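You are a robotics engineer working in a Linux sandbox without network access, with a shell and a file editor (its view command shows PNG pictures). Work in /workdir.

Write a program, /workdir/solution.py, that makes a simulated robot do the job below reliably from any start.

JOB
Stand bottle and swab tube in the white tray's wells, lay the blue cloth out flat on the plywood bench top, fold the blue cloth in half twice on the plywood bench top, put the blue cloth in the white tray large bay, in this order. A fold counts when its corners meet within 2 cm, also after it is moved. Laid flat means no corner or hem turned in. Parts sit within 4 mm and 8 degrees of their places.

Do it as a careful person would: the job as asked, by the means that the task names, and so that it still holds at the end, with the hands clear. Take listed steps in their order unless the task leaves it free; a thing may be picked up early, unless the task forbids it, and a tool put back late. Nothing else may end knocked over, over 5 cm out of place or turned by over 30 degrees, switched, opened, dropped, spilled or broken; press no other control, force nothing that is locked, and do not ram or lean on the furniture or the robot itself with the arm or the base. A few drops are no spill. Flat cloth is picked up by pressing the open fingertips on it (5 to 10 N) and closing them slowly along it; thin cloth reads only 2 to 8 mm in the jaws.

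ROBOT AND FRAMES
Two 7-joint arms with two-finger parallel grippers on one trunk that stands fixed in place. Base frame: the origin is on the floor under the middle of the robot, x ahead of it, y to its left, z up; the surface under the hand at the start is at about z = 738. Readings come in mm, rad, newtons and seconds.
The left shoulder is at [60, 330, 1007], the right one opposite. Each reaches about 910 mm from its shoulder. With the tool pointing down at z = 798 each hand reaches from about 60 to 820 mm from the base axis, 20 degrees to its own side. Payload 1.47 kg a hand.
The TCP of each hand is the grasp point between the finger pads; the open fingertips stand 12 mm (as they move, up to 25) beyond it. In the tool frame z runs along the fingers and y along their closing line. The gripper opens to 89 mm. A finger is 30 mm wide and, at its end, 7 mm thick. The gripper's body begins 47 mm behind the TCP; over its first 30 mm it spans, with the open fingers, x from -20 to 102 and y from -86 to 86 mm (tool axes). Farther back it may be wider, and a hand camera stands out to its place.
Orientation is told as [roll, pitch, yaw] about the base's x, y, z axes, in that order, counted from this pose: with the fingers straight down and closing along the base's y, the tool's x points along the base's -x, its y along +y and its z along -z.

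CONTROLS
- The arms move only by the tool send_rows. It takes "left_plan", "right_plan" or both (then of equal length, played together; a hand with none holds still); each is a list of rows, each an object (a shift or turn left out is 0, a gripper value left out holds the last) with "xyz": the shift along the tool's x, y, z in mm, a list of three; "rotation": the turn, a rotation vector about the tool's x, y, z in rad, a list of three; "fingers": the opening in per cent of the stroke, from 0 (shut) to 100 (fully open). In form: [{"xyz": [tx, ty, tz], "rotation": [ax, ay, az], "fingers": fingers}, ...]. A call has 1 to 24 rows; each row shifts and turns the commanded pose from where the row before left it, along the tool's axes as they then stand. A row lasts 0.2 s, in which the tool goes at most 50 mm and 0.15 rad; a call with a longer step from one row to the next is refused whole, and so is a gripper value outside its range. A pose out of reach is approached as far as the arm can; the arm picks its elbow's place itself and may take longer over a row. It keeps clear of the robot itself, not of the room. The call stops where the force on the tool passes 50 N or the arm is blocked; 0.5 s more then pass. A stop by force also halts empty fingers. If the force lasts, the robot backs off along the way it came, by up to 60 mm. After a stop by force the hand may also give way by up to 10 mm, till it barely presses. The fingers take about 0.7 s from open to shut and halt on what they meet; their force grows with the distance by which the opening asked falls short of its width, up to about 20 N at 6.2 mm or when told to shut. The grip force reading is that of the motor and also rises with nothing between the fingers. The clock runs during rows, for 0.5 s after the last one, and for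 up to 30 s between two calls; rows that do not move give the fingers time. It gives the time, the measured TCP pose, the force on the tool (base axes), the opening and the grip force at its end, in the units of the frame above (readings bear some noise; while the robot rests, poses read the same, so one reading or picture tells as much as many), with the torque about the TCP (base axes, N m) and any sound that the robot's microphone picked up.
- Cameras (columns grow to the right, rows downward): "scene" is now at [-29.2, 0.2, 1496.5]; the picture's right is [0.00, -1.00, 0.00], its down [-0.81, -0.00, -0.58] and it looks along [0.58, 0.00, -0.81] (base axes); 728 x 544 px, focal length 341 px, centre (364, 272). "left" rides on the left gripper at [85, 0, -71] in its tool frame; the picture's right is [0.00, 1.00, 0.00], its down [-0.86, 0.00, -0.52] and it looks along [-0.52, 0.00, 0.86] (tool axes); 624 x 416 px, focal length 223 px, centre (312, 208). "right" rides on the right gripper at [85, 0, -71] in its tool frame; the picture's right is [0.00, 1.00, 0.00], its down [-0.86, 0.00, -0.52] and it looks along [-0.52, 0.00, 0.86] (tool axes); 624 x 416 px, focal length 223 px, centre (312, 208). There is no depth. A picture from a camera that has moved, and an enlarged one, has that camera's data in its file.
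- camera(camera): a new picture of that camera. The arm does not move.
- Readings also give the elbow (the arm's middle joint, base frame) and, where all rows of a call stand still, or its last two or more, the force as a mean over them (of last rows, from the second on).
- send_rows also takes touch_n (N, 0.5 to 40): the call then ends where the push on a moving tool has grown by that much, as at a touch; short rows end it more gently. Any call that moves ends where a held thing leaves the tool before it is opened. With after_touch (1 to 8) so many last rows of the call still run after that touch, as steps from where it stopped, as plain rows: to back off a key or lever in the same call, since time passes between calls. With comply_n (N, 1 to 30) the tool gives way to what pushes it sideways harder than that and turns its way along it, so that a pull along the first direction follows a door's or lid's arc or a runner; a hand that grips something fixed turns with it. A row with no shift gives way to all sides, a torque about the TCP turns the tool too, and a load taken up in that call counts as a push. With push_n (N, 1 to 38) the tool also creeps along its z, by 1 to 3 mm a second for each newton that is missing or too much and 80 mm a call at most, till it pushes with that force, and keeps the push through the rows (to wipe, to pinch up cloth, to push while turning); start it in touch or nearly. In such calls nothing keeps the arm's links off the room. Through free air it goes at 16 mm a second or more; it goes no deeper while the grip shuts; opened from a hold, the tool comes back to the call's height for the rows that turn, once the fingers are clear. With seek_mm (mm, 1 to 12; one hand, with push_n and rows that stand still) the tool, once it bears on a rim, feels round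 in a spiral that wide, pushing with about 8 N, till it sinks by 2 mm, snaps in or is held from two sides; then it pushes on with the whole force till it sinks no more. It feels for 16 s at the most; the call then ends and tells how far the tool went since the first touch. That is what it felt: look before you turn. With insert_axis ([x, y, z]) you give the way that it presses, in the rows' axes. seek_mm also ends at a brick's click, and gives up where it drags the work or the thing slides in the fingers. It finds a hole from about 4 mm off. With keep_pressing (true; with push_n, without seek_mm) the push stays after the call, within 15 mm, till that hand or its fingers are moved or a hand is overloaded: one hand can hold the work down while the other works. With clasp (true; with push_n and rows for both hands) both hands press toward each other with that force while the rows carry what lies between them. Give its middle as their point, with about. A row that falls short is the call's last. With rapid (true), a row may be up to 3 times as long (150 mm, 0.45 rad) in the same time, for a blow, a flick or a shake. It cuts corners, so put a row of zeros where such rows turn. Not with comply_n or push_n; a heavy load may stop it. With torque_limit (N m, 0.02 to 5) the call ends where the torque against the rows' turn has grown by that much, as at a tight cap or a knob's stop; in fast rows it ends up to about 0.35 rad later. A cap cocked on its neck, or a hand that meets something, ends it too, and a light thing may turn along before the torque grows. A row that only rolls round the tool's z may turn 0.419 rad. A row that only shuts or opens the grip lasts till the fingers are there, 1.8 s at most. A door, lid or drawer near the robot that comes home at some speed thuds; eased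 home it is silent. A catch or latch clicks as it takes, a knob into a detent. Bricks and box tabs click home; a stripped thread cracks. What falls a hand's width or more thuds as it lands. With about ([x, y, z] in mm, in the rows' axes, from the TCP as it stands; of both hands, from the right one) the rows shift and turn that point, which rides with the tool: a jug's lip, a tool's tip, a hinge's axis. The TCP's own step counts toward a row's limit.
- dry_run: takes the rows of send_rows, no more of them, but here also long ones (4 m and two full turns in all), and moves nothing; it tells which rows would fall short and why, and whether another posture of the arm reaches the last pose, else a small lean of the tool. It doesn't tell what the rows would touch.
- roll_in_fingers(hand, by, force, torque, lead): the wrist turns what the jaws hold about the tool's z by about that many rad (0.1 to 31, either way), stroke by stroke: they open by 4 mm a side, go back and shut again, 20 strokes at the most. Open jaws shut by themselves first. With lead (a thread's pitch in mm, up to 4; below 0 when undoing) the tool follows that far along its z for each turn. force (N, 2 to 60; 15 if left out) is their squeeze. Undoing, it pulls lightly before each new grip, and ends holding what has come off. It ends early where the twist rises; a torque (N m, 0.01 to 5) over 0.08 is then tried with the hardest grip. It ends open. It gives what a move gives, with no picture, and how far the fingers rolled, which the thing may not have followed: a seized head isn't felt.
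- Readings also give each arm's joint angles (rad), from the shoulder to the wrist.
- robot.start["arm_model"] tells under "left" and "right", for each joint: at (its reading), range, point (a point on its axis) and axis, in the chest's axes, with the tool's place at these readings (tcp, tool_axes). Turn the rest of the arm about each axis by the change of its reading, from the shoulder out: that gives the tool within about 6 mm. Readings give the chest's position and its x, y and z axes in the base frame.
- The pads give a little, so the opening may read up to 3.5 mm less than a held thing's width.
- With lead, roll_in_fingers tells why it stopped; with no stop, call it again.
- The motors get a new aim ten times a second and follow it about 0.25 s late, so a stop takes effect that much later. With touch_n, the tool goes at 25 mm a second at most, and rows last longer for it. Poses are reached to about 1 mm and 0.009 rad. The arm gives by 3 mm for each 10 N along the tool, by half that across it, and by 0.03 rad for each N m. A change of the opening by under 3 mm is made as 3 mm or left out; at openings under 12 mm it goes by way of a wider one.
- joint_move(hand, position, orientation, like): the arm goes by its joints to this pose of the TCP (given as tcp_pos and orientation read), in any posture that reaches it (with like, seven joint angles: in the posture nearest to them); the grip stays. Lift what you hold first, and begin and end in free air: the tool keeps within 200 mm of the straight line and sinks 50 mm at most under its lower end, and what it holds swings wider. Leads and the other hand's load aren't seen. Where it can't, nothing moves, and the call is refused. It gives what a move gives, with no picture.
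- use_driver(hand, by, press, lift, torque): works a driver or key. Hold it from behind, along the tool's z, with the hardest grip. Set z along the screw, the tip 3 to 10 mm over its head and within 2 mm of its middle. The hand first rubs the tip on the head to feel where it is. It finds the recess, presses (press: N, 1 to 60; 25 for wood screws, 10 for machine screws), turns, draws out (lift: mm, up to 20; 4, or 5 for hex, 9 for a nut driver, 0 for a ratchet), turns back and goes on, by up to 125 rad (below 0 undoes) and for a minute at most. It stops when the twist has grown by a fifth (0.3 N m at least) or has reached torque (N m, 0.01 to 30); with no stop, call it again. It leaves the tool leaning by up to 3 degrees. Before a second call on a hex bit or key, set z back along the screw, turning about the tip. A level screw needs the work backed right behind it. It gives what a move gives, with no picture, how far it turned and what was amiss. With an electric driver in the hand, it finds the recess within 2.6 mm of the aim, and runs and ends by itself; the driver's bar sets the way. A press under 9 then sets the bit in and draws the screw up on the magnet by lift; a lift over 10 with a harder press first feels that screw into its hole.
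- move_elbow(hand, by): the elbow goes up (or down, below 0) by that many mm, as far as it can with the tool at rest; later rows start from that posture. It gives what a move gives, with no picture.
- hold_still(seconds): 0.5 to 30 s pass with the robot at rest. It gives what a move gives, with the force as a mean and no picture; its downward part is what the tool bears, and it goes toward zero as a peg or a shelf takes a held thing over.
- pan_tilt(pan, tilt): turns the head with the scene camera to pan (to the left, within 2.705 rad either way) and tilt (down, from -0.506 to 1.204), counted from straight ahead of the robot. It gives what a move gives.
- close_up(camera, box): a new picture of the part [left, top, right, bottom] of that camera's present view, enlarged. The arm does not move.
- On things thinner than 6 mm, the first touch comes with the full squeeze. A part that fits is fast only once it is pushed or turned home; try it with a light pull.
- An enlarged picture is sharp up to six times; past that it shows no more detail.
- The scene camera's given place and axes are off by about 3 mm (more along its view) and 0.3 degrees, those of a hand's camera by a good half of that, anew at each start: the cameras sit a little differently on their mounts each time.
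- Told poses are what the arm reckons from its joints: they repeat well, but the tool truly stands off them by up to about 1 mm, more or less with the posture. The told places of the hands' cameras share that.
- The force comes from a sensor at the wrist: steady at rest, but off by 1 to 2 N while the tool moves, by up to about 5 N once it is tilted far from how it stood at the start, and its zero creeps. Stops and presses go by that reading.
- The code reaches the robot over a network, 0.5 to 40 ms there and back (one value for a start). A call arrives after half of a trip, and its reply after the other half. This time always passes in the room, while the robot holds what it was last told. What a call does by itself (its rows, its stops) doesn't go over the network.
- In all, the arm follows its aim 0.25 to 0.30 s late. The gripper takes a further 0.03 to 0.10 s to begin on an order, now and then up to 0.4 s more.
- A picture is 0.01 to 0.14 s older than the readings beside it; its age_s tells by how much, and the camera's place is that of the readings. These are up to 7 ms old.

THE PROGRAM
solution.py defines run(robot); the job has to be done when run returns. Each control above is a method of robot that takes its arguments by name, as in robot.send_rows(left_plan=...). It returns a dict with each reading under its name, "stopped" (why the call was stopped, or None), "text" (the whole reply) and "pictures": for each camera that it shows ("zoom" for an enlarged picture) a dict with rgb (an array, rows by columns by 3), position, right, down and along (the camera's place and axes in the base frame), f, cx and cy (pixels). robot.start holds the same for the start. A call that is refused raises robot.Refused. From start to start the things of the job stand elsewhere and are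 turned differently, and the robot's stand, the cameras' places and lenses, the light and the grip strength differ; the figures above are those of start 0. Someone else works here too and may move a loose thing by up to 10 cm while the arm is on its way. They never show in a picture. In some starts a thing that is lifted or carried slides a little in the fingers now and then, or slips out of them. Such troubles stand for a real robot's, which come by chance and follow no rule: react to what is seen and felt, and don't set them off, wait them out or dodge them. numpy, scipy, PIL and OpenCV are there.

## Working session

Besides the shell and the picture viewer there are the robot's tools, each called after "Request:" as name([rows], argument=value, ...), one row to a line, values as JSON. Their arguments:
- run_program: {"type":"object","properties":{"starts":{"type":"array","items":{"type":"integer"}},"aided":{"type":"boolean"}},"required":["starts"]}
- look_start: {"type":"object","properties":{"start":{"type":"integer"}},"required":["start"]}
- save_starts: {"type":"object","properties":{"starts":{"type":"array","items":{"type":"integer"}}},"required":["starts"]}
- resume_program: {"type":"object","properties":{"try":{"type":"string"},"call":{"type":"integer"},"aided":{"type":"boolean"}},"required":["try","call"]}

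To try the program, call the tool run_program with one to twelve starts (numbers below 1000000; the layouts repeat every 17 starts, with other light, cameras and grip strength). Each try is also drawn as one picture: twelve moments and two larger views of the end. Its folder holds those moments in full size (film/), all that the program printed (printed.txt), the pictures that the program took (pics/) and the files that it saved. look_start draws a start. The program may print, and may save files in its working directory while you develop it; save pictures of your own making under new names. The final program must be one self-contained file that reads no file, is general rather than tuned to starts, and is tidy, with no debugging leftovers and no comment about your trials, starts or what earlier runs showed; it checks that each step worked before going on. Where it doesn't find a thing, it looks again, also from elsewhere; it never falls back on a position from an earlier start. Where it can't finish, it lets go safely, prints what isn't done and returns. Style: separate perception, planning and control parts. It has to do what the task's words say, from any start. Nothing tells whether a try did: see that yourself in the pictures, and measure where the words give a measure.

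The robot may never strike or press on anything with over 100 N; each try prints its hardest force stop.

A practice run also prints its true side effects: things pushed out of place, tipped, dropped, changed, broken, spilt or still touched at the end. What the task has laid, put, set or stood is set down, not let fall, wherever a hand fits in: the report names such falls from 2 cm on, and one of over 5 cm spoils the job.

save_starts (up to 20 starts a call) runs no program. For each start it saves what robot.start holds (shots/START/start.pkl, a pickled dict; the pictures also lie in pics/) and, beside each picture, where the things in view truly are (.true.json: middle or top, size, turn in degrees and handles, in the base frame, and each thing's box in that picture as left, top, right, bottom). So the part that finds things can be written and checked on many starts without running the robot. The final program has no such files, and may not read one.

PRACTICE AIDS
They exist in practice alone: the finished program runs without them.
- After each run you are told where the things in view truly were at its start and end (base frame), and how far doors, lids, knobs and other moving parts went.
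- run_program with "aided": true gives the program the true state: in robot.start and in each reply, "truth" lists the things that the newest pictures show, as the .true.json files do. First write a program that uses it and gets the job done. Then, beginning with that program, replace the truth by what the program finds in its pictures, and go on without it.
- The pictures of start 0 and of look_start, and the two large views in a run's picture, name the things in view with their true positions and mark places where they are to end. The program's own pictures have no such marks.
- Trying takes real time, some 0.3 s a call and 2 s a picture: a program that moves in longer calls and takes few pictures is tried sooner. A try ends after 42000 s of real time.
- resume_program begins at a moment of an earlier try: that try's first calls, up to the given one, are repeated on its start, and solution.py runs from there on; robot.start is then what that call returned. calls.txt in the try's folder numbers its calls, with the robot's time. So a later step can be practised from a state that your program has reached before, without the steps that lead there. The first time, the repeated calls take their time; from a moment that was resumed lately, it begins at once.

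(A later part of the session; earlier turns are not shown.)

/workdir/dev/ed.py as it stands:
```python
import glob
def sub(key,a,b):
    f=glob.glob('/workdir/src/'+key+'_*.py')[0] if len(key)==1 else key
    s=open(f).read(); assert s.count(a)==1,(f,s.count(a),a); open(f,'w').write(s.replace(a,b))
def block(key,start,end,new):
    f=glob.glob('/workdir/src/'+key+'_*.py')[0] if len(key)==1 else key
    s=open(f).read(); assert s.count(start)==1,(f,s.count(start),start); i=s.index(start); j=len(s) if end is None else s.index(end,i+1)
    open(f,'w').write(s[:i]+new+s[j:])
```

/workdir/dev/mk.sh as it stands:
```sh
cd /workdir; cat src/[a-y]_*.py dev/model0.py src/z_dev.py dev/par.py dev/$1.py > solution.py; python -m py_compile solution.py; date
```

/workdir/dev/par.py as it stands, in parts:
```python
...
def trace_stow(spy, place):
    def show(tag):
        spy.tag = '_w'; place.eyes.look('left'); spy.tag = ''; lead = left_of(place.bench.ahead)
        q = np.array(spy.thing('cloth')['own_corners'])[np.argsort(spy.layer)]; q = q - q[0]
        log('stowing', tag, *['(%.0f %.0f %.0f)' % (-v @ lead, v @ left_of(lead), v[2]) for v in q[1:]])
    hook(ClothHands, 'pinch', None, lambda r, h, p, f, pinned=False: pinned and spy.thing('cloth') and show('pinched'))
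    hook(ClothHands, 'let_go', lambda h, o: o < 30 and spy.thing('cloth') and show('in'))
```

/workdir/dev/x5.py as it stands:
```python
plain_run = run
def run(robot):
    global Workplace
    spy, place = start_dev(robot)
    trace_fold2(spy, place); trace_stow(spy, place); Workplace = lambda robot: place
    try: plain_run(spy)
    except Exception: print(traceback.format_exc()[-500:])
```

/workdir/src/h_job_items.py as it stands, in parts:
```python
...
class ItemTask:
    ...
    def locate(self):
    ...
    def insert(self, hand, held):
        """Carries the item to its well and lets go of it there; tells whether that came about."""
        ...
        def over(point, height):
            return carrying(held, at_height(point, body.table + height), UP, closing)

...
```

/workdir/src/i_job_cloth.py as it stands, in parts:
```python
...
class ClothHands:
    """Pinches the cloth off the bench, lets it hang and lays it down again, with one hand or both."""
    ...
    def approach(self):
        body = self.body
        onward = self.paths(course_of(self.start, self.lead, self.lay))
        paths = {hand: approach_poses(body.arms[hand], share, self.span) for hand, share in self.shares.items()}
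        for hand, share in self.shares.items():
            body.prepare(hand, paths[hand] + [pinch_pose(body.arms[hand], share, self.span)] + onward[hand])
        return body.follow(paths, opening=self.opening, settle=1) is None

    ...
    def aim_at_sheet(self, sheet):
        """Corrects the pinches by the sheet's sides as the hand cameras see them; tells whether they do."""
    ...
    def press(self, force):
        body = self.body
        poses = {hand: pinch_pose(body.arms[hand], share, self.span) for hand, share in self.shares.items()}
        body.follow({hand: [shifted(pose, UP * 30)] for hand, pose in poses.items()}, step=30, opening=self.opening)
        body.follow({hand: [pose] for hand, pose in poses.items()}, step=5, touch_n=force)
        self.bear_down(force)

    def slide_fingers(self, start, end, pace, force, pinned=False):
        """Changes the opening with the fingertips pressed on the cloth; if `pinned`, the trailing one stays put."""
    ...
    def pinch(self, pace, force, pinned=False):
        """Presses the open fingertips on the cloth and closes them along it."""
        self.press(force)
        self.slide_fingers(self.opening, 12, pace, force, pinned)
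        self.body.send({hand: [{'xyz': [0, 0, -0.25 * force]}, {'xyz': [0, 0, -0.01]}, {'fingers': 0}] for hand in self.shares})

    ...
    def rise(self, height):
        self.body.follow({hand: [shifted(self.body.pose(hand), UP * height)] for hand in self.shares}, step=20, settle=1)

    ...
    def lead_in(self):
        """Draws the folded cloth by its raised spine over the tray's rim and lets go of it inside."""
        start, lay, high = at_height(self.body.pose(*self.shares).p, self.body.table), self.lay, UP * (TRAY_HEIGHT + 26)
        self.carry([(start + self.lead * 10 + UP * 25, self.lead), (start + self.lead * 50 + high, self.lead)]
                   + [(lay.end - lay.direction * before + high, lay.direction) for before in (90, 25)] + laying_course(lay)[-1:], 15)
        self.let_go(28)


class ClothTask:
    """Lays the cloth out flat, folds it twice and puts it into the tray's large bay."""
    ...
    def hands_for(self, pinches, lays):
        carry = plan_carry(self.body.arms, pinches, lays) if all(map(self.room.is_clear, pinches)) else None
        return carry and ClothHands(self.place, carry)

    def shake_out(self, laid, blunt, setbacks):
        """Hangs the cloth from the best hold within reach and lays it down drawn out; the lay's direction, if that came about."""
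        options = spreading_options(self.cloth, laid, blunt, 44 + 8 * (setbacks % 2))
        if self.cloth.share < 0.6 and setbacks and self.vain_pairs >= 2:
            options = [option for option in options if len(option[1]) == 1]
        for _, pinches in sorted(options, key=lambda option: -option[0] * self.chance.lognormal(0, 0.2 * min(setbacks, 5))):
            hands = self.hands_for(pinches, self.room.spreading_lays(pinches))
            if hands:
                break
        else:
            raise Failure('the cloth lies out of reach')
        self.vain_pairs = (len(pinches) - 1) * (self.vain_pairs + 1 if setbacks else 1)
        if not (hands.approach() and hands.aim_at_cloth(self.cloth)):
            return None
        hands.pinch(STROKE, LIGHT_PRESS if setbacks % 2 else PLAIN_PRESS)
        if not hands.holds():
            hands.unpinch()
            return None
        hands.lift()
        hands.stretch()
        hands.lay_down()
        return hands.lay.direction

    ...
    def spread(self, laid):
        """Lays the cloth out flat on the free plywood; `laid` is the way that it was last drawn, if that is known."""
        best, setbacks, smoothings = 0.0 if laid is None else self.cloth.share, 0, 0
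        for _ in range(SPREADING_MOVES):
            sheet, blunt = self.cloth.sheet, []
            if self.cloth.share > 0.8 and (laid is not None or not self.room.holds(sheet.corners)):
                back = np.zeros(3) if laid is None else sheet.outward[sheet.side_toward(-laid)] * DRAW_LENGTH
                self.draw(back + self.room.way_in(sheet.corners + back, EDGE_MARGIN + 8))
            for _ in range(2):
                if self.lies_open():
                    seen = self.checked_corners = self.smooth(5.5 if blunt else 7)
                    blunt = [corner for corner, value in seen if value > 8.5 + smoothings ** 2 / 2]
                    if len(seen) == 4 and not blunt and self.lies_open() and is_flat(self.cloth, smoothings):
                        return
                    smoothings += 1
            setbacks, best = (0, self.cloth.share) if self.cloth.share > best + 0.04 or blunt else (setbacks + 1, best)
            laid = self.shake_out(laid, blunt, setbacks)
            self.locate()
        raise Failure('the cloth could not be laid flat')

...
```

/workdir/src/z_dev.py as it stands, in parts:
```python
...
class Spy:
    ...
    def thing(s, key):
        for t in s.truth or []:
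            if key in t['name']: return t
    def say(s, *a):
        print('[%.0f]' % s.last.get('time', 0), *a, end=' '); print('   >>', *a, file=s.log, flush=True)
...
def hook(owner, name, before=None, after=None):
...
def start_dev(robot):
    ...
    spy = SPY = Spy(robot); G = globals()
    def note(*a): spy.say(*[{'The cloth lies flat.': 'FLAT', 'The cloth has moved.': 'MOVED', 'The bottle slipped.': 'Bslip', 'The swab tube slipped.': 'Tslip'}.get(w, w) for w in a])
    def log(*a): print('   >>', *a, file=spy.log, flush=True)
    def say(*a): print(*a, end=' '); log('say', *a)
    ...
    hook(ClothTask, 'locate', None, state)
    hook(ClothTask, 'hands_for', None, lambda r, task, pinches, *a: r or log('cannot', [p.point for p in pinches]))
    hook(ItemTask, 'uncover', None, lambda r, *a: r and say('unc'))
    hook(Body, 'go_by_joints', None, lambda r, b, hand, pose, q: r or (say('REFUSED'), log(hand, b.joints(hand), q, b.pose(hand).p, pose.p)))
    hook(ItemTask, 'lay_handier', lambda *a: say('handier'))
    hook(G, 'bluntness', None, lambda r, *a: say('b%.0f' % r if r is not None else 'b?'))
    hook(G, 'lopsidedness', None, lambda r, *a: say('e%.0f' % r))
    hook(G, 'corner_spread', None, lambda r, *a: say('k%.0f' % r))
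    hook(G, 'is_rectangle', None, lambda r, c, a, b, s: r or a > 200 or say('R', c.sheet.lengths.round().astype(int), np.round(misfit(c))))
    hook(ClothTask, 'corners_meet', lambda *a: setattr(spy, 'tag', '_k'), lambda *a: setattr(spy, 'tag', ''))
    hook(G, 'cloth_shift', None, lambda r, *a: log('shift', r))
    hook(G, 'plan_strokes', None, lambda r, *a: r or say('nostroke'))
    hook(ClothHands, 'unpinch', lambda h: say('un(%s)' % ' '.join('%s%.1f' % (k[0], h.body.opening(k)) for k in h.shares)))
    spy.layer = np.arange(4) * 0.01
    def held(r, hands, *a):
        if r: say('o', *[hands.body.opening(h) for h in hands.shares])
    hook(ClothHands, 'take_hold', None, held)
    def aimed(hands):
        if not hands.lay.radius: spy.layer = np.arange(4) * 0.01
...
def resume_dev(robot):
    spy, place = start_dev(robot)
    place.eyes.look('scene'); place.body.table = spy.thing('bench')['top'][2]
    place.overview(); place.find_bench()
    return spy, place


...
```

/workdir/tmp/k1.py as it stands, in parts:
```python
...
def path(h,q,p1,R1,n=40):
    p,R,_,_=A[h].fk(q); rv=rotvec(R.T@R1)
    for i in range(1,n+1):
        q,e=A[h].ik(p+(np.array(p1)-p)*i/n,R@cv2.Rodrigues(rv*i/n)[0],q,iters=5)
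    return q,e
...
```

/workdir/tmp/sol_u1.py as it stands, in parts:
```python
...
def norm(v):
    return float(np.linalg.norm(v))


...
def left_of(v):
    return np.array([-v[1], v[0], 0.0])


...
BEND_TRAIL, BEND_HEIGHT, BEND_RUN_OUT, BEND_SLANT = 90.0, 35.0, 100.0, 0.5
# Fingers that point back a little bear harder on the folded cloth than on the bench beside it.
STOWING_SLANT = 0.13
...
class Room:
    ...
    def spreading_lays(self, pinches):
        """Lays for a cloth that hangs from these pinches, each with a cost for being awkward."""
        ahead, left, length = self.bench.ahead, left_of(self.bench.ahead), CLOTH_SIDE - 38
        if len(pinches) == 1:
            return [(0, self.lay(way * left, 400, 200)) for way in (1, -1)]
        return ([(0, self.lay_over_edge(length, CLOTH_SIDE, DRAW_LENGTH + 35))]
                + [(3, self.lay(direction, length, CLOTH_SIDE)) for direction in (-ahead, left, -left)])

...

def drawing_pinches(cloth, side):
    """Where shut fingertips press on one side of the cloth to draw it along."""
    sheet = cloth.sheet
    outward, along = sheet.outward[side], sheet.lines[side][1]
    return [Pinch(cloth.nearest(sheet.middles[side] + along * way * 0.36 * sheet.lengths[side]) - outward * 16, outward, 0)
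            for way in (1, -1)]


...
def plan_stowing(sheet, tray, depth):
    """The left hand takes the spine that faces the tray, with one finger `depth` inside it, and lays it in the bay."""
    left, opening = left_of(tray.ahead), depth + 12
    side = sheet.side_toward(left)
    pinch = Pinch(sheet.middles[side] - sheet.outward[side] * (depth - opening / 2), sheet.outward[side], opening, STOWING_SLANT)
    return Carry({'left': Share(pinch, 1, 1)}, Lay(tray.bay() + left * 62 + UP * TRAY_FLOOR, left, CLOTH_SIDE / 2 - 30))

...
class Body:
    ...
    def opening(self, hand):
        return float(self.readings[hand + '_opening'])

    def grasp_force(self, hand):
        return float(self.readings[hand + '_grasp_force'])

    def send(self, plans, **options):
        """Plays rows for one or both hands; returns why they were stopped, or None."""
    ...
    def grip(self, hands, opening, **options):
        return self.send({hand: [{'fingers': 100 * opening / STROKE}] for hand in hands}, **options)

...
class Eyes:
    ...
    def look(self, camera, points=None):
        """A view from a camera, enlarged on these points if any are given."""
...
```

```bash
cd /workdir && cat > dev/x29.py <<'E'
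def run(robot):
    spy, place = resume_dev(robot); body = place.body
    task = ClothTask(place); task.locate(); left = left_of(place.bench.ahead)
    def offs():
        q = np.array(spy.thing('cloth')['own_corners']); return (q @ left).round(), max(norm(a - b) for a, b in itertools.combinations(q, 2))
    print(offs())
    hands = ClothHands(place, plan_stowing(task.cloth.sheet, place.tray, DEPTH))
    hands.approach(); hands.aim_at_sheet(task.cloth.sheet)
    hands.press(FORCE); hands.slide_fingers(hands.opening, 12, 4, FORCE, True); print('at12', body.opening('left'))
    spy.tag = '_w'; place.eyes.look('left')
    body.send({'left': [{'xyz': [0, 0, -FORCE / 4]}, {'xyz': [0, 0, -0.01]}, {'fingers': 0}]}); print('shut', body.opening('left'), body.grasp_force('left'))
    hands.rise(20); place.eyes.look('left'); spy.tag = ''
    print('up', body.opening('left'), body.grasp_force('left'), offs())
    hands.lead_in(); task.locate(); print(offs(), task.cloth.sheet.lengths)
    body.grip(['left'], 0); print('empty', body.opening('left'), body.grasp_force('left'))
DEPTH, FORCE = 24, 7
E
sh dev/mk.sh x29
```

```text
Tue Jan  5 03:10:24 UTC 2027
```

Request:
resume_program(try="074_start204", call=432, aided=true)

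```text
start 204: the program ran to its end; ended at 775 s after 29 calls; force stops 2, the hardest at 130 N; side effects: none; picture: runs/075_start204/film.png
truly, at the start (base frame, mm): orange cleaner bottle middle [381.0, -198.0, 757.0], turned -98.0 degrees; green swab tube middle [392.0, -288.0, 751.0], turned -100.0 degrees; blue cloth middle [565.0, -233.0, 760.0], its own corners [[686.0, -295.0, 739.0], [641.0, -213.0, 739.0], [492.0, -171.0, 742.0], [517.0, -290.0, 759.0]], 27% lying open; plywood bench top top [669.0, 214.0, 738.0], turned -89.0 degrees; white tray large bay top [434.0, 308.0, 742.0], turned -89.0 degrees; white cleaning tray middle [471.0, 309.0, 753.0], turned -89.0 degrees
truly, at the end (base frame, mm): orange cleaner bottle middle [584.0, 367.0, 803.0], turned -77.0 degrees; green swab tube middle [586.0, 260.0, 783.0], turned -164.0 degrees; blue cloth middle [428.0, -201.0, 746.0], its own corners [[323.0, -209.0, 739.0], [380.0, -157.0, 739.0], [423.0, -265.0, 741.0], [256.0, -188.0, 749.0]], 35% lying open; plywood bench top top [669.0, 214.0, 738.0], turned -89.0 degrees; white tray large bay top [435.0, 310.0, 742.0], turned -89.0 degrees; white cleaning tray middle [472.0, 311.0, 753.0], turned -89.0 degrees
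36 (array([-218., -169., -277., -183.]), 190.24720760105785)
run at12 11.5
shut 0.7 0.0
up 0.7 0.1 (array([-219., -169., -278., -196.]), 184.0706386146362)
35 G3=184 (array([-219., -169., -278., -196.]), 184.0706386146362) [224.5 246.8 191.3 206.9]
empty 0.0 22.6
```

```bash
cd /workdir && cp tmp/sol_u1.py solution.py
```

```text
(no output)
```

```bash
cd /workdir; cmp solution.py tmp/sol_u1.py && echo same; cut -c1-260 runs/075_start204/log.txt; ls runs/075_start204 runs/075_start204/film; wc -l runs/075_start204/calls.txt; head -3 runs/075_start204/calls.txt; paste <(head -432 runs/074_start204/calls.txt) <(head -432 runs/075_start204/calls.txt) | awk 'NR%25==0'
```

```text
same
1 camera scene snap 1 wall 0.9
2 send_rows t=742.1 wall 0.6 {'left_plan': 2} 
       left [331.4, 478.3, 1007.9] F [-0.1, -0.4, 0.0] o 46.0 0.2 q [-2.5, 0.9, 2.4, 2.4, -0.6, 1.5, -0.7]
3 send_rows t=742.8 wall 0.4 {'left_plan': 1} 
       left [330.5, 480.7, 1007.9] F [0.1, -0.4, -0.3] o 46.0 0.2 q [-2.5, 0.9, 2.3, 2.4, -0.6, 1.5, -0.7]
4 close_up scene snap 2 wall 0.9
5 camera scene snap 3 wall 0.9
6 close_up scene snap 4 wall 0.9
7 close_up scene snap 5 wall 0.9
   >> state A 0.37 [232.6 246.2 194.1 211.3] [23.  46.6] [[323.0, -208.0, 739.0], [380.0, -157.0, 739.0], [423.0, -264.0, 741.0], [255.0, -175.0, 748.0]]
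   >> diag [375.6 225.2] at [125.9 199. ] room 529
   >> #5 0.36 run l 1:49 lead 103 dir 92
8 joint_move t=746.9 wall 2.4 {'hand': 'left'} 
       left [335.6, -131.1, 1009.9] F [-0.1, -0.6, 0.1] o 46.0 0.0 q [-0.2, 0.4, 1.3, 1.8, -0.4, 1.1, -1.6]
9 send_rows t=748.7 wall 1.1 {'left_plan': 6} 
       left [334.9, -131.3, 849.5] F [-0.1, -0.7, -0.5] o 36.1 0.1 q [0.1, 0.5, 1.0, 2.0, -0.6, 0.8, -1.5]
10 camera left snap 6 wall 0.6
11 send_rows t=749.7 wall 0.7 {'left_plan': 2} 
       left [333.0, -132.5, 795.3] F [0.0, -1.0, 0.2] o 36.1 0.0 q [0.2, 0.6, 0.9, 2.0, -0.7, 0.7, -1.4]
12 send_rows t=751.9 wall 4.3 {'left_plan': 7, 'touch_n': 7} stopped in row 7 (left hand): the force on the tool changed by as much as was asked; the commanded pose now lies on the 
       left [332.9, -130.4, 767.0] F [-0.3, -1.0, 0.8] o 36.1 0.0 q [0.2, 0.7, 0.8, 2.1, -0.8, 0.6, -1.3]
13 send_rows t=752.9 wall 2.4 {'left_plan': 2, 'push_n': 7} 
       left [333.3, -131.3, 766.7] F [-0.8, 0.8, 7.8] o 36.3 0.7 q [0.2, 0.7, 0.8, 2.0, -0.8, 0.6, -1.3]
14 send_rows t=755.0 wall 5.9 {'left_plan': 8, 'push_n': 7} 
       left [336.3, -142.4, 765.8] F [-0.8, 0.5, 4.5] o 11.5 0.3 q [0.2, 0.7, 0.8, 2.0, -0.8, 0.7, -1.3]
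15 camera left snap 7 wall 0.7
16 send_rows t=756.6 wall 3.7 {'left_plan': 3} 
       left [335.3, -142.1, 764.7] F [-0.1, -0.5, 0.3] o 0.7 0.0 q [0.2, 0.7, 0.8, 2.0, -0.8, 0.7, -1.3]
17 send_rows t=757.6 wall 2.4 {'left_plan': 2} 
       left [334.9, -142.1, 784.9] F [-0.2, -0.4, 0.1] o 0.7 0.1 q [0.2, 0.7, 0.9, 2.0, -0.8, 0.7, -1.4]
18 camera left snap 8 wall 0.7
19 send_rows t=763.0 wall 3.7 {'left_plan': 24} 
       left [411.4, 177.3, 821.3] F [-0.4, -0.6, -0.4] o 0.7 0.0 q [-1.2, 0.3, 1.6, 2.5, -0.5, 0.7, -2.3]
20 send_rows t=766.7 wall 2.7 {'left_plan': 16} 
       left [441.3, 366.7, 782.1] F [-0.1, 0.0, 0.0] o 0.7 0.1 q [-1.5, 0.5, 1.3, 2.5, -0.8, 0.7, -2.7]
21 send_rows t=768.7 wall 1.4 {'left_plan': 7} 
       left [437.7, 382.6, 872.9] F [0.2, -0.1, 0.0] o 28.1 0.0 q [-2.0, 0.5, 1.9, 2.5, -0.6, 0.9, -2.8]
22 send_rows t=770.0 wall 0.9 {'left_plan': 4} 
       left [439.0, 382.5, 1009.1] F [0.0, -0.2, 0.4] o 28.1 0.1 q [-2.1, 0.6, 2.2, 2.2, -0.5, 1.4, -2.8]
23 send_rows t=774.0 wall 2.8 {'left_plan': 17} 
       left [329.4, 479.6, 1006.2] F [-0.1, -0.2, 0.3] o 28.1 0.2 q [-2.7, 0.8, 2.4, 2.4, -0.5, 1.4, -0.8]
24 close_up scene snap 9 wall 0.8
25 close_up scene snap 10 wall 0.9
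   >> state A 0.36 [224.5 246.8 191.3 206.9] [22.2 44. ] [[323.0, -209.0, 739.0], [380.0, -157.0, 739.0], [423.0, -265.0, 741.0], [256.0, -188.0, 749.0]]
   >> diag [365.7 228.2] at [126.6 193. ] room 530
   >> say G3=184
   >> offsets (-50 -59 0) (59 -98 2) (-23 66 10)
   >> inbay -189 100 -635 -408 1.0104663683596764
26 send_rows t=775.5 wall 0.8 {'left_plan': 1} 
       left [329.6, 479.5, 1006.3] F [0.2, -0.4, 0.3] o 0.0 22.6 q [-2.7, 0.8, 2.4, 2.4, -0.5, 1.4, -0.8]
runs/075_start204:
act005.pkl
calls.txt
film
film.png
log.txt
pics
printed.txt
snap001_scene.pkl
snap002_scene.pkl
snap003_scene.pkl
snap004_scene.pkl
snap005_scene.pkl
snap006_left.pkl
snap007_left_w.pkl
snap008_left_w.pkl
snap009_scene.pkl
snap010_scene.pkl
solution.py

runs/075_start204/film:
00_0s.png
01_40s.png
02_75s.png
03_101s.png
04_144s.png
05_202s.png
06_291s.png
07_402s.png
08_555s.png
09_648s.png
10_741s.png
11_775s.png
461 runs/075_start204/calls.txt
1 4.0 s send_rows
2 4.0 s close_up
3 4.2 s camera
25 42.5 s send_rows	25 42.5 s send_rows
50 84.7 s close_up	50 84.7 s close_up
75 126.0 s send_rows	75 126.0 s send_rows
100 165.4 s close_up	100 165.4 s close_up
125 202.4 s close_up	125 202.4 s close_up
150 253.3 s send_rows	150 253.3 s send_rows
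175 311.5 s close_up	175 304.6 s close_up
200 354.1 s close_up	200 336.4 s close_up
225 394.8 s joint_move	225 374.4 s joint_move
250 436.5 s send_rows	250 414.4 s send_rows
275 474.1 s close_up	275 451.4 s close_up
300 531.5 s send_rows	300 506.2 s send_rows
325 569.7 s camera	325 545.3 s camera
350 612.8 s camera	350 587.7 s camera
375 660.3 s close_up	375 635.8 s close_up
400 708.7 s send_rows	400 681.4 s send_rows
425 755.9 s send_rows	425 726.1 s send_rows
```

View /workdir/runs/075_start204/film.png

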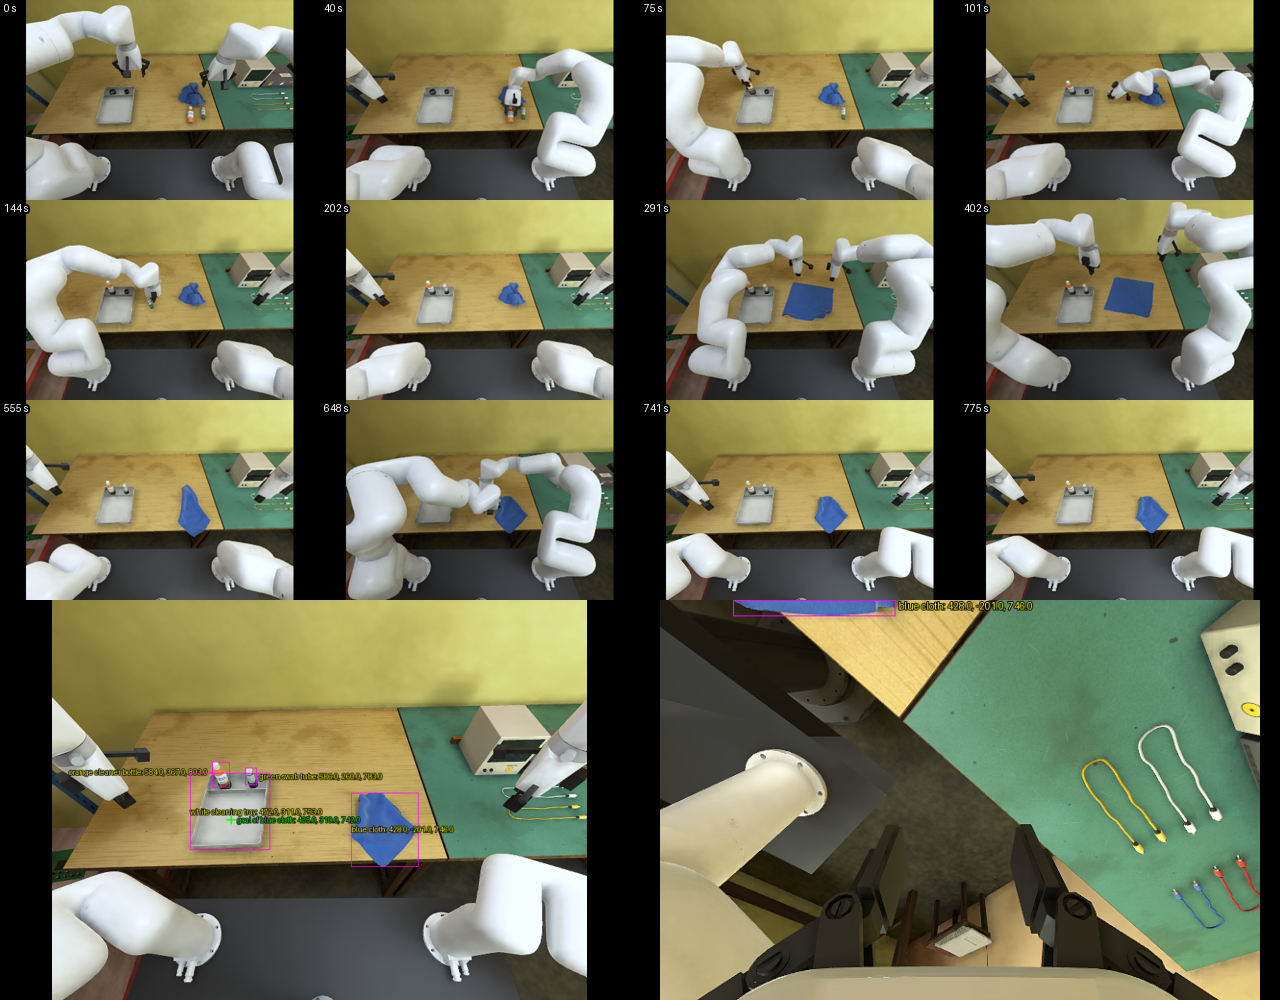

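```bash
cd /workdir && python - <<'E'
import glob,re,collections
rows=[]
for f in sorted(glob.glob('runs/0[67]*/log.txt')):
    L=open(f).read().split('\n')
    for i,l in enumerate(L):
        if re.search(r"send_rows.*\{('left_plan': 3|'right_plan': 3|'left_plan': 3, 'right_plan': 3|'right_plan': 3, 'left_plan': 3)\}",l) and any('push_n' in x for x in L[max(0,i-4):i]):
            for x in L[i+1:i+3]:
                m=re.search(r"^ +(left|right) .* o ([\d.-]+) ([\d.-]+) q",x)
                if m and float(m.group(2))<11: rows.append((float(m.group(2)),float(m.group(3))))
import numpy as np
r=np.array(rows); print(len(r))
for a,b in [(-1,.4),(.4,1),(1,1.5),(1.5,2),(2,2.65),(2.65,3.5),(3.5,5),(5,6.5),(6.5,11)]:
    s=r[(r[:,0]>=a)&(r[:,0]<b)]
    if len(s): print(a,b,len(s),np.percentile(s[:,1],[0,10,50,90,100]).round(1))
for f in sorted(glob.glob('runs/073*/printed.txt')):
    print(f[14:-12],re.findall(r"T\d \(([^)]*)\) \S+ ([\d.]+ [\d.]+ [\d.]+)",open(f).read()))
E
```

```text
730
-1 0.4 10 [ 0.3  1.1 22.6 23.  23.3]
0.4 1 2 [0.  0.  0.2 0.4 0.5]
1 1.5 3 [ 0.8  2.6  9.9 24.4 28. ]
1.5 2 26 [ 0.   2.8 11.4 28.1 28.3]
2 2.65 306 [ 1.9  3.4  6.  25.8 28.7]
2.65 3.5 176 [ 1.9  3.5  7.4 27.7 28.5]
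3.5 5 155 [ 0.   3.9  8.  27.4 28.5]
5 6.5 10 [ 5.1  6.5 11.  20.6 28.1]
6.5 11 42 [ 3.5 10.3 22.4 27.8 28.1]
100 [('0.1, 0, 22', '9.9 3.5 8.4'), ('0.07, 0, 30', '11.7 0.0 22.6')]
110 [('0.07, 0, 30', '12.8 4.0 4.8'), ('0.07, 4.2, 30', '12.4 4.8 0.0')]
118 [('0.07, 0, 30', '12.5 1.9 3.4')]
120 [('0.07, 4.2, 30', '11.5 3.9 7.6'), ('0.14, 0, 30', '12.0 0.0 0.5')]
122 [('0.1, 0, 22', '10.5 4.0 8.9'), ('0.07, 0, 30', '9.9 4.0 7.3'), ('0.07, 4.2, 30', '13.3 4.7 2.0'), ('0.14, 0, 30', '12.7 3.1 27.7')]
124 [('0.07, 4.2, 30', '14.1 12.2 20.6'), ('0.14, 0, 30', '12.2 1.9 20.8')]
129 [('0.14, 0, 30', '11.9 3.1 27.0'), ('0.1, 0, 22', '12.2 4.4 6.9'), ('0.07, 0, 30', '12.2 4.4 6.8'), ('0.07, 4.2, 30', '13.3 5.1 2.9')]
132 [('0.07, 4.2, 30', '13.2 3.6 4.3'), ('0.14, 0, 30', '12.0 1.6 0.2')]
142 [('0.14, 0, 30', '11.7 3.1 27.4'), ('0.1, 0, 22', '11.7 0.0 22.2')]
147 [('0.1, 0, 22', '12.0 3.2 28.3'), ('0.07, 0, 30', '14.4 4.4 7.2'), ('0.07, 4.2, 30', '12.7 4.8 3.3')]
155 [('0.14, 0, 30', '11.9 3.2 24.4'), ('0.1, 0, 22', '11.6 3.5 25.2'), ('0.07, 0, 30', '13.2 4.1 7.4'), ('0.07, 4.2, 30', '13.5 4.9 3.4')]
55 [('0.07, 0, 30', '11.5 2.8 5.9'), ('0.07, 4.2, 30', '12.0 3.9 0.1')]
```

```bash
cd /workdir && cp -r src tmp/src_u1 && python - <<'E'
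import sys; sys.path.insert(0,'dev')
from ed import *
sub('f',"# Fingers that point back a little bear harder on the folded cloth than on the bench beside it.","# With the fingers pointing back a little, one reaches the bench while the other stands on the folded cloth.")
sub('f','''def drawing_pinches(cloth, side):''','''def turned_over(pinches):
    """The same hold, to be laid down the other way and so on its other face."""
    return [pinch._replace(lead=-pinch.lead) for pinch in pinches]


def drawing_pinches(cloth, side):''')
sub('i',"def shake_out(self, laid, blunt, setbacks):","def shake_out(self, laid, blunt, setbacks, turn_over):")
sub('i',"""            hands = self.hands_for(pinches, self.room.spreading_lays(pinches))
""","""            hands = self.hands_for(turned_over(pinches) if turn_over else pinches, self.room.spreading_lays(pinches))
""")
sub('i','''        """Lays the cloth out flat on the free plywood; `laid` is the way that it was last drawn, if that is known."""
        best, setbacks, smoothings = 0.0 if laid is None else self.cloth.share, 0, 0
''','''        """Lays the cloth out flat on the free plywood; `laid` is the way that it was last drawn, if that is known.

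        Strokes open only corners that curl upward, so a cloth whose corners stay blunt is turned over.
        """
        best, setbacks, smoothings, blunt_lays = 0.0 if laid is None else self.cloth.share, 0, 0, 0
''')
sub('i',"if value > 8.5 + smoothings ** 2 / 2]","if value > min(8.5 + smoothings ** 2 / 2, 14)]")
sub('i',"""            laid = self.shake_out(laid, blunt, setbacks)
""","""            blunt_lays += bool(blunt)
            laid = self.shake_out(laid, blunt, setbacks, bool(blunt) and blunt_lays % 2 == 0)
""")
sub('z',"    hook(G, 'cloth_shift'","    hook(ClothTask, 'shake_out', lambda t, l, b, s, f: f and say('FLIP'))\n    hook(G, 'cloth_shift'")
sub('z',"    def note(*a): spy.say(","    def note(*a): 'corners lie' in a[0] or 'uneven' in a[0] or spy.say(")
sub('z',"r or a > 200 or say('R'","r or s < 8 or (a > 200 and c.share < 0.35) or say('R'")
E
(sed -n '/^def trace_stow/,/^plain_run/p' dev/x5.py | head -n -1; cat <<'E'
FOLDING_ATTEMPTS, SPREADING_MOVES = 2, 14
plain_run = run
def run(robot):
    global Workplace
    spy, place = start_dev(robot)
    trace_stow(spy, place); Workplace = lambda robot: place
    try: plain_run(spy)
    except Exception: print(traceback.format_exc()[-500:])
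E
) > dev/x30.py; sh dev/mk.sh x30
```

```text
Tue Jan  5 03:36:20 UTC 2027
```

Request:
run_program(starts=[204,221,200,203,210,211,212,213,214,215,216], aided=true)

```text
start 204: the program ran to its end; ended at 1739 s after 910 calls; force stops 0; side effects: none; picture: runs/076_start204/film.png
truly, at the start (base frame, mm): orange cleaner bottle middle [381.0, -198.0, 757.0], turned -98.0 degrees; green swab tube middle [392.0, -288.0, 751.0], turned -100.0 degrees; blue cloth middle [565.0, -233.0, 760.0], its own corners [[686.0, -295.0, 739.0], [641.0, -213.0, 739.0], [492.0, -171.0, 742.0], [517.0, -290.0, 759.0]], 27% lying open; plywood bench top top [669.0, 214.0, 738.0], turned -89.0 degrees; white tray large bay top [434.0, 308.0, 742.0], turned -89.0 degrees; white cleaning tray middle [471.0, 309.0, 753.0], turned -89.0 degrees
truly, at the end (base frame, mm): orange cleaner bottle middle [584.0, 365.0, 803.0], turned -73.0 degrees; green swab tube middle [585.0, 257.0, 783.0], turned -19.0 degrees; blue cloth middle [529.0, -52.0, 740.0], its own corners [[688.0, -224.0, 747.0], [368.0, -190.0, 739.0], [372.0, 120.0, 739.0], [696.0, 101.0, 745.0]], 96% lying open; plywood bench top top [669.0, 214.0, 738.0], turned -89.0 degrees; white tray large bay top [435.0, 308.0, 742.0], turned -89.0 degrees; white cleaning tray middle [472.0, 309.0, 753.0], turned -89.0 degrees
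27 s 34 p 43 p 58 p 99 D 99 b3 b4 99 b2 b0 99 [404] FLAT z2 diag 472 471 fold1 o 2.3 2.3 e-6 e2 50 G1 (0 -2) (-1 4) fold2 o 4.4 e0 27 G2=14 k7 stow un(l0.0) 27 stow un(l2.1) 26 stow un(l2.1) 27 stow un(l2.1) 27 stow un(l2.1) 27 s 35 p 52 p 64 p 62 p 81 D 81 p un(r1.2 l3.7) 74 p 78 p 84 D 84 p 77 D 84 p 89 D 89 p 93 D 98 b5 b3 98 b1 b0 94 b10 b3 94 b0 b0 99 p 98 D 99 b12 b4 92 FLIP p 98 D 97 b4 b4 98 b7 b4 99 b8 b7 99 b4 b2 99 p 96 [1738] Stopped: Failure('the cloth could not be laid flat'). [1738] Not done: lay the cloth out flat, fold it twice and put it in the large bay.

start 221: the program ran to its end; ended at 897 s after 454 calls; force stops 0; side effects: none; picture: runs/076_start221/film.png
truly, at the start (base frame, mm): orange cleaner bottle middle [381.0, -198.0, 757.0], turned -98.0 degrees; green swab tube middle [392.0, -288.0, 751.0], turned -100.0 degrees; blue cloth middle [565.0, -233.0, 760.0], its own corners [[686.0, -295.0, 739.0], [641.0, -213.0, 739.0], [492.0, -171.0, 742.0], [517.0, -290.0, 759.0]], 27% lying open; plywood bench top top [669.0, 214.0, 738.0], turned -89.0 degrees; white tray large bay top [434.0, 308.0, 742.0], turned -89.0 degrees; white cleaning tray middle [471.0, 309.0, 753.0], turned -89.0 degrees
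truly, at the end (base frame, mm): orange cleaner bottle middle [584.0, 361.0, 803.0], turned -77.0 degrees; green swab tube middle [582.0, 254.0, 783.0], turned -17.0 degrees; blue cloth middle [511.0, -53.0, 744.0], its own corners [[383.0, -204.0, 739.0], [656.0, -174.0, 756.0], [643.0, 132.0, 739.0], [404.0, 43.0, 739.0]], 79% lying open; plywood bench top top [669.0, 214.0, 738.0], turned -89.0 degrees; white tray large bay top [434.0, 308.0, 742.0], turned -90.0 degrees; white cleaning tray middle [471.0, 308.0, 753.0], turned -90.0 degrees
27 s 41 p 86 D 95 p 97 D 98 b7 b4 98 b3 b0 92 b11 b8 92 b0 b0 98 p 31 s 31 s 28 s 23 s 25 s 25 s 27 s 31 p 50 p 70 p 79 [897] Stopped: Failure('the cloth could not be laid flat'). [897] Not done: lay the cloth out flat, fold it twice and put it in the large bay.

start 200: the program ran to its end; ended at 642 s after 310 calls; force stops 0; side effects: none; picture: runs/076_start200/film.png
truly, at the start (base frame, mm): orange cleaner bottle middle [476.0, -141.0, 756.0], turned -92.0 degrees; green swab tube middle [454.0, -210.0, 750.0], turned -75.0 degrees; blue cloth middle [639.0, -135.0, 757.0], its own corners [[770.0, -172.0, 738.0], [710.0, -98.0, 738.0], [558.0, -88.0, 738.0], [600.0, -204.0, 744.0]], 28% lying open; plywood bench top top [658.0, 326.0, 737.0], turned -78.0 degrees; white tray large bay top [410.0, 375.0, 741.0], turned -78.0 degrees; white cleaning tray middle [447.0, 383.0, 752.0], turned -78.0 degrees
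truly, at the end (base frame, mm): orange cleaner bottle middle [547.0, 458.0, 803.0], turned -64.0 degrees; green swab tube middle [570.0, 353.0, 783.0], turned -70.0 degrees; blue cloth middle [515.0, 21.0, 747.0], its own corners [[497.0, 229.0, 739.0], [491.0, 29.0, 738.0], [562.0, -187.0, 738.0], [616.0, -22.0, 740.0]], 37% lying open; plywood bench top top [658.0, 326.0, 737.0], turned -78.0 degrees; white tray large bay top [410.0, 375.0, 741.0], turned -78.0 degrees; white cleaning tray middle [447.0, 383.0, 752.0], turned -78.0 degrees
28 s 40 p un(r0.0 l2.4) 40 p 37 s 45 s 30 s 43 p un(l1.2 r2.7) 44 s 35 s un(l1.2) 36 s 34 s 39 s 30 s 38 s 37 [642] Stopped: Failure('the cloth could not be laid flat'). [642] Not done: lay the cloth out flat, fold it twice and put it in the large bay.

start 203: the program ran to its end; ended at 1017 s after 578 calls; force stops 0; side effects: none; picture: runs/076_start203/film.png
truly, at the start (base frame, mm): orange cleaner bottle middle [400.0, -189.0, 758.0], turned -94.0 degrees; green swab tube middle [409.0, -248.0, 753.0], turned -84.0 degrees; blue cloth middle [558.0, -215.0, 761.0], its own corners [[684.0, -268.0, 741.0], [632.0, -189.0, 741.0], [481.0, -158.0, 743.0], [515.0, -276.0, 759.0]], 27% lying open; plywood bench top top [631.0, 238.0, 740.0], turned -85.0 degrees; white tray large bay top [391.0, 316.0, 744.0], turned -85.0 degrees; white cleaning tray middle [427.0, 320.0, 754.0], turned -85.0 degrees
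truly, at the end (base frame, mm): orange cleaner bottle middle [533.0, 382.0, 803.0], turned -15.0 degrees; green swab tube middle [542.0, 277.0, 784.0], turned -26.0 degrees; blue cloth middle [453.0, -19.0, 744.0], its own corners [[391.0, -171.0, 742.0], [357.0, 120.0, 742.0], [350.0, 91.0, 746.0], [382.0, -154.0, 749.0]], 45% lying open; plywood bench top top [631.0, 238.0, 740.0], turned -85.0 degrees; white tray large bay top [391.0, 316.0, 744.0], turned -85.0 degrees; white cleaning tray middle [427.0, 320.0, 754.0], turned -85.0 degrees
28 s 43 p 70 p 90 D 96 b11 b2 97 b1 b1 98 b8 b3 98 b1 b3 98 [431] FLAT z5 diag 467 469 fold1L o 2.0 2.3 e-2 e7 53 G1 (-1 5) (5 5) fold2 o 2.0 e1 46 R [313 155 301 166] [9. 5.] R [313 155 301 166] [9. 5.] p 38 s 33 p 41 p 88 D 93 p 98 D 98 b9 b11 98 b0 b0 94 b0 b2 94 b1 b0 97 [927] FLAT z7 diag 455 477 fold1 o 2.3 2.3 e-2 e-1 49 G1 (1 -6) (-2 -9) fold2 o 2.3 e0 45 R [296 164 307 172] [7. 8.] R [296 164 307 172] [7. 8.] [1017] Not done: lay the cloth out flat, fold it twice and put it in the large bay.

start 210: the program ran to its end; ended at 380 s after 234 calls; force stops 0; side effects: none; picture: runs/076_start210/film.png
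truly, at the start (base frame, mm): orange cleaner bottle middle [508.0, -157.0, 752.0], turned -86.0 degrees; green swab tube middle [486.0, -221.0, 746.0], turned -71.0 degrees; blue cloth middle [656.0, -151.0, 754.0], its own corners [[784.0, -202.0, 734.0], [731.0, -123.0, 734.0], [580.0, -96.0, 734.0], [609.0, -219.0, 737.0]], 28% lying open; plywood bench top top [723.0, 304.0, 734.0], turned -84.0 degrees; white tray large bay top [482.0, 379.0, 737.0], turned -84.0 degrees; white cleaning tray middle [519.0, 383.0, 748.0], turned -84.0 degrees
truly, at the end (base frame, mm): orange cleaner bottle middle [627.0, 443.0, 798.0], turned -58.0 degrees; green swab tube middle [633.0, 337.0, 778.0], turned 25.0 degrees; blue cloth middle [751.0, -150.0, 751.0], its own corners [[871.0, -217.0, 734.0], [826.0, -129.0, 734.0], [678.0, -92.0, 734.0], [686.0, -208.0, 735.0]], 25% lying open; plywood bench top top [723.0, 304.0, 734.0], turned -84.0 degrees; white tray large bay top [481.0, 379.0, 737.0], turned -86.0 degrees; white cleaning tray middle [518.0, 382.0, 748.0], turned -86.0 degrees
unc handier handier handier handier handier handier handier handier handier handier [380] Not done: stand the swab tube in its well; lay the cloth out flat, fold it twice and put it in the large bay.

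start 211: the program ran to its end; ended at 801 s after 397 calls; force stops 0; side effects: none; picture: runs/076_start211/film.png
truly, at the start (base frame, mm): orange cleaner bottle middle [446.0, -131.0, 765.0], turned -78.0 degrees; green swab tube middle [468.0, -234.0, 759.0], turned -100.0 degrees; blue cloth middle [622.0, -160.0, 768.0], its own corners [[745.0, -219.0, 747.0], [698.0, -137.0, 747.0], [548.0, -99.0, 749.0], [576.0, -217.0, 767.0]], 27% lying open; plywood bench top top [716.0, 290.0, 746.0], turned -87.0 degrees; white tray large bay top [479.0, 379.0, 750.0], turned -87.0 degrees; white cleaning tray middle [517.0, 381.0, 761.0], turned -87.0 degrees
truly, at the end (base frame, mm): orange cleaner bottle middle [632.0, 438.0, 812.0], turned -77.0 degrees; green swab tube middle [631.0, 329.0, 792.0], turned -74.0 degrees; blue cloth middle [480.0, 374.0, 753.0], its own corners [[410.0, 293.0, 751.0], [408.0, 294.0, 751.0], [403.0, 294.0, 754.0], [403.0, 293.0, 753.0]], 26% lying open; plywood bench top top [716.0, 290.0, 746.0], turned -87.0 degrees; white tray large bay top [479.0, 381.0, 750.0], turned -89.0 degrees; white cleaning tray middle [517.0, 381.0, 761.0], turned -89.0 degrees
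27 s 30 p 43 p 71 p 77 p un(l2.4 r0.8) 75 p 79 p 80 p 84 D 94 p 94 D 98 b5 b5 98 b5 b5 99 [639] FLAT z10 diag 468 459 fold1 o 2.4 2.0 e1 e-4 51 G1 (1 0) (-2 -8) fold2 o 3.2 e5 27 G2=10 k6 stow o 4.4 26 G3=8 k4 [800] Done.

start 212: the program ran to its end; ended at 689 s after 364 calls; force stops 0; side effects: none; picture: runs/076_start212/film.png
truly, at the start (base frame, mm): orange cleaner bottle middle [425.0, -215.0, 756.0], turned -84.0 degrees; green swab tube middle [396.0, -309.0, 751.0], turned -80.0 degrees; blue cloth middle [583.0, -224.0, 759.0], its own corners [[711.0, -269.0, 738.0], [655.0, -192.0, 738.0], [505.0, -176.0, 738.0], [541.0, -291.0, 747.0]], 27% lying open; plywood bench top top [624.0, 234.0, 738.0], turned -81.0 degrees; white tray large bay top [379.0, 295.0, 742.0], turned -81.0 degrees; white cleaning tray middle [415.0, 301.0, 752.0], turned -81.0 degrees
truly, at the end (base frame, mm): orange cleaner bottle middle [519.0, 373.0, 802.0], turned -33.0 degrees; green swab tube middle [537.0, 266.0, 783.0], turned -17.0 degrees; blue cloth middle [383.0, 298.0, 744.0], its own corners [[320.0, 208.0, 743.0], [317.0, 211.0, 742.0], [318.0, 206.0, 750.0], [318.0, 205.0, 749.0]], 27% lying open; plywood bench top top [624.0, 234.0, 738.0], turned -81.0 degrees; white tray large bay top [379.0, 295.0, 742.0], turned -81.0 degrees; white cleaning tray middle [416.0, 301.0, 752.0], turned -81.0 degrees
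27 s 30 s 41 p 58 p 80 p 96 D 98 b3 b5 98 b0 b0 95 b1 b4 95 b0 b0 98 [533] FLAT z2 diag 466 473 fold1 o 2.4 2.4 e-5 e-3 50 G1 (1 0) (0 -1) fold2 o 3.6 e0 27 G2=12 k6 stow o 4.0 27 G3=9 k2 [688] Done.

start 213: the program ran to its end; ended at 562 s after 293 calls; force stops 0; side effects: none; picture: runs/076_start213/film.png
truly, at the start (base frame, mm): orange cleaner bottle middle [377.0, -159.0, 764.0], turned -95.0 degrees; green swab tube middle [368.0, -230.0, 758.0], turned -112.0 degrees; blue cloth middle [539.0, -197.0, 766.0], its own corners [[655.0, -269.0, 746.0], [617.0, -182.0, 746.0], [471.0, -121.0, 750.0], [481.0, -253.0, 752.0]], 28% lying open; plywood bench top top [683.0, 240.0, 745.0], turned -94.0 degrees; white tray large bay top [458.0, 355.0, 749.0], turned -94.0 degrees; white cleaning tray middle [495.0, 353.0, 760.0], turned -94.0 degrees
truly, at the end (base frame, mm): orange cleaner bottle middle [609.0, 401.0, 809.0], turned -79.0 degrees; green swab tube middle [602.0, 297.0, 790.0], turned -63.0 degrees; blue cloth middle [458.0, 352.0, 752.0], its own corners [[370.0, 280.0, 750.0], [375.0, 276.0, 751.0], [380.0, 278.0, 751.0], [376.0, 279.0, 750.0]], 26% lying open; plywood bench top top [683.0, 240.0, 745.0], turned -94.0 degrees; white tray large bay top [458.0, 361.0, 749.0], turned -95.0 degrees; white cleaning tray middle [495.0, 358.0, 760.0], turned -95.0 degrees; test monitor middle [649.0, -659.0, 842.0], turned -94.0 degrees
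28 s 46 p 87 D 94 p 98 D 98 b0 b0 93 b0 b0 99 [415] FLAT z14 diag 468 471 fold1 o 1.9 2.5 e-3 e8 51 G1 (2 4) (3 4) fold2 o 2.8 e-2 26 G2=14 k13 stow o 4.0 26 G3=10 k7 [561] Done.

start 214: the program ran to its end; ended at 1072 s after 540 calls; force stops 0; side effects: none; picture: runs/076_start214/film.png
truly, at the start (base frame, mm): orange cleaner bottle middle [450.0, -218.0, 759.0], turned -93.0 degrees; green swab tube middle [457.0, -297.0, 753.0], turned -68.0 degrees; blue cloth middle [591.0, -226.0, 763.0], its own corners [[718.0, -275.0, 742.0], [664.0, -198.0, 742.0], [514.0, -174.0, 742.0], [546.0, -292.0, 750.0]], 27% lying open; plywood bench top top [648.0, 229.0, 741.0], turned -83.0 degrees; white tray large bay top [406.0, 299.0, 745.0], turned -83.0 degrees; white cleaning tray middle [442.0, 304.0, 755.0], turned -83.0 degrees
truly, at the end (base frame, mm): orange cleaner bottle middle [541.0, 366.0, 804.0], turned -89.0 degrees; green swab tube middle [551.0, 264.0, 785.0], turned -88.0 degrees; blue cloth middle [551.0, -38.0, 743.0], its own corners [[724.0, -158.0, 763.0], [681.0, 140.0, 742.0], [368.0, 107.0, 745.0], [412.0, -221.0, 750.0]], 92% lying open; plywood bench top top [648.0, 229.0, 741.0], turned -83.0 degrees; white tray large bay top [403.0, 301.0, 745.0], turned -84.0 degrees; white cleaning tray middle [438.0, 305.0, 755.0], turned -84.0 degrees
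unc 24 s un(r0.0) 25 s 38 p 48 p 45 p 48 s 43 p 40 p 42 s 28 s 37 p 71 p 94 D 97 b10 b6 97 b? b7 92 b0 b1 89 p 89 D 97 b3 b3 98 b6 b0 98 b2 b3 98 b6 b0 98 p 92 [1072] Stopped: Failure('the cloth could not be laid flat'). [1072] Not done: lay the cloth out flat, fold it twice and put it in the large bay.

start 215: the program ran to its end; ended at 571 s after 324 calls; force stops 0; side effects: none; picture: runs/076_start215/film.png
truly, at the start (base frame, mm): orange cleaner bottle middle [392.0, -150.0, 760.0], turned -71.0 degrees; green swab tube middle [392.0, -240.0, 755.0], turned -106.0 degrees; blue cloth middle [588.0, -188.0, 763.0], its own corners [[706.0, -255.0, 743.0], [664.0, -170.0, 743.0], [518.0, -122.0, 745.0], [538.0, -242.0, 763.0]], 27% lying open; plywood bench top top [711.0, 254.0, 742.0], turned -91.0 degrees; white tray large bay top [482.0, 359.0, 746.0], turned -91.0 degrees; white cleaning tray middle [519.0, 359.0, 756.0], turned -91.0 degrees
truly, at the end (base frame, mm): orange cleaner bottle middle [629.0, 406.0, 805.0], turned -76.0 degrees; green swab tube middle [626.0, 301.0, 786.0], turned -82.0 degrees; blue cloth middle [478.0, 353.0, 748.0], its own corners [[398.0, 274.0, 748.0], [402.0, 276.0, 747.0], [398.0, 282.0, 746.0], [398.0, 275.0, 749.0]], 26% lying open; plywood bench top top [711.0, 254.0, 742.0], turned -91.0 degrees; white tray large bay top [481.0, 359.0, 746.0], turned -92.0 degrees; white cleaning tray middle [518.0, 358.0, 756.0], turned -92.0 degrees
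27 s 42 p 57 p 92 D 95 b3 b4 95 b1 b2 97 b3 b3 97 b2 b4 97 [431] FLAT z9 diag 468 458 fold1 o 2.3 2.0 e8 e4 51 G1 (3 6) (-2 7) fold2 o 2.6 e0 27 G2=11 k8 stow o 4.0 26 G3=8 k2 [571] Done.

start 216: the program ran to its end; ended at 935 s after 490 calls; force stops 0; side effects: none; picture: runs/076_start216/film.png
truly, at the start (base frame, mm): orange cleaner bottle middle [410.0, -111.0, 759.0], turned -80.0 degrees; green swab tube middle [390.0, -213.0, 753.0], turned -63.0 degrees; blue cloth middle [579.0, -142.0, 762.0], its own corners [[700.0, -206.0, 741.0], [656.0, -122.0, 741.0], [508.0, -78.0, 744.0], [531.0, -198.0, 762.0]], 27% lying open; plywood bench top top [690.0, 303.0, 741.0], turned -90.0 degrees; white tray large bay top [458.0, 402.0, 744.0], turned -90.0 degrees; white cleaning tray middle [495.0, 402.0, 755.0], turned -90.0 degrees
truly, at the end (base frame, mm): orange cleaner bottle middle [605.0, 450.0, 803.0], turned -59.0 degrees; green swab tube middle [601.0, 346.0, 784.0], turned -79.0 degrees; blue cloth middle [447.0, 397.0, 747.0], its own corners [[366.0, 319.0, 749.0], [366.0, 320.0, 745.0], [364.0, 325.0, 745.0], [366.0, 318.0, 750.0]], 26% lying open; plywood bench top top [690.0, 303.0, 741.0], turned -90.0 degrees; white tray large bay top [457.0, 402.0, 744.0], turned -92.0 degrees; white cleaning tray middle [493.0, 401.0, 755.0], turned -92.0 degrees; test monitor middle [722.0, -596.0, 837.0], turned -90.0 degrees
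[129] Tslip 27 s 40 p 60 p 68 p 98 D 98 b4 b6 98 b0 b5 98 [446] FLAT z2 diag 472 465 fold1 o 2.2 2.2 e-3 e-6 52 G1 (-0 4) (1 5) fold2 o 3.0 e4 27 G2=21 R [180 171 166 165] [ 8. 10.] s 60 p un(l0.0 r2.2) 60 p 65 p 97 D 98 b2 b5 98 b3 b1 99 [792] FLAT z2 diag 469 471 fold1 o 1.9 2.2 e-1 e0 51 G1 (1 -1) (3 0) fold2 o 4.1 e1 27 G2=10 k1 stow o 3.7 26 G3=9 k8 [935] Done.
```

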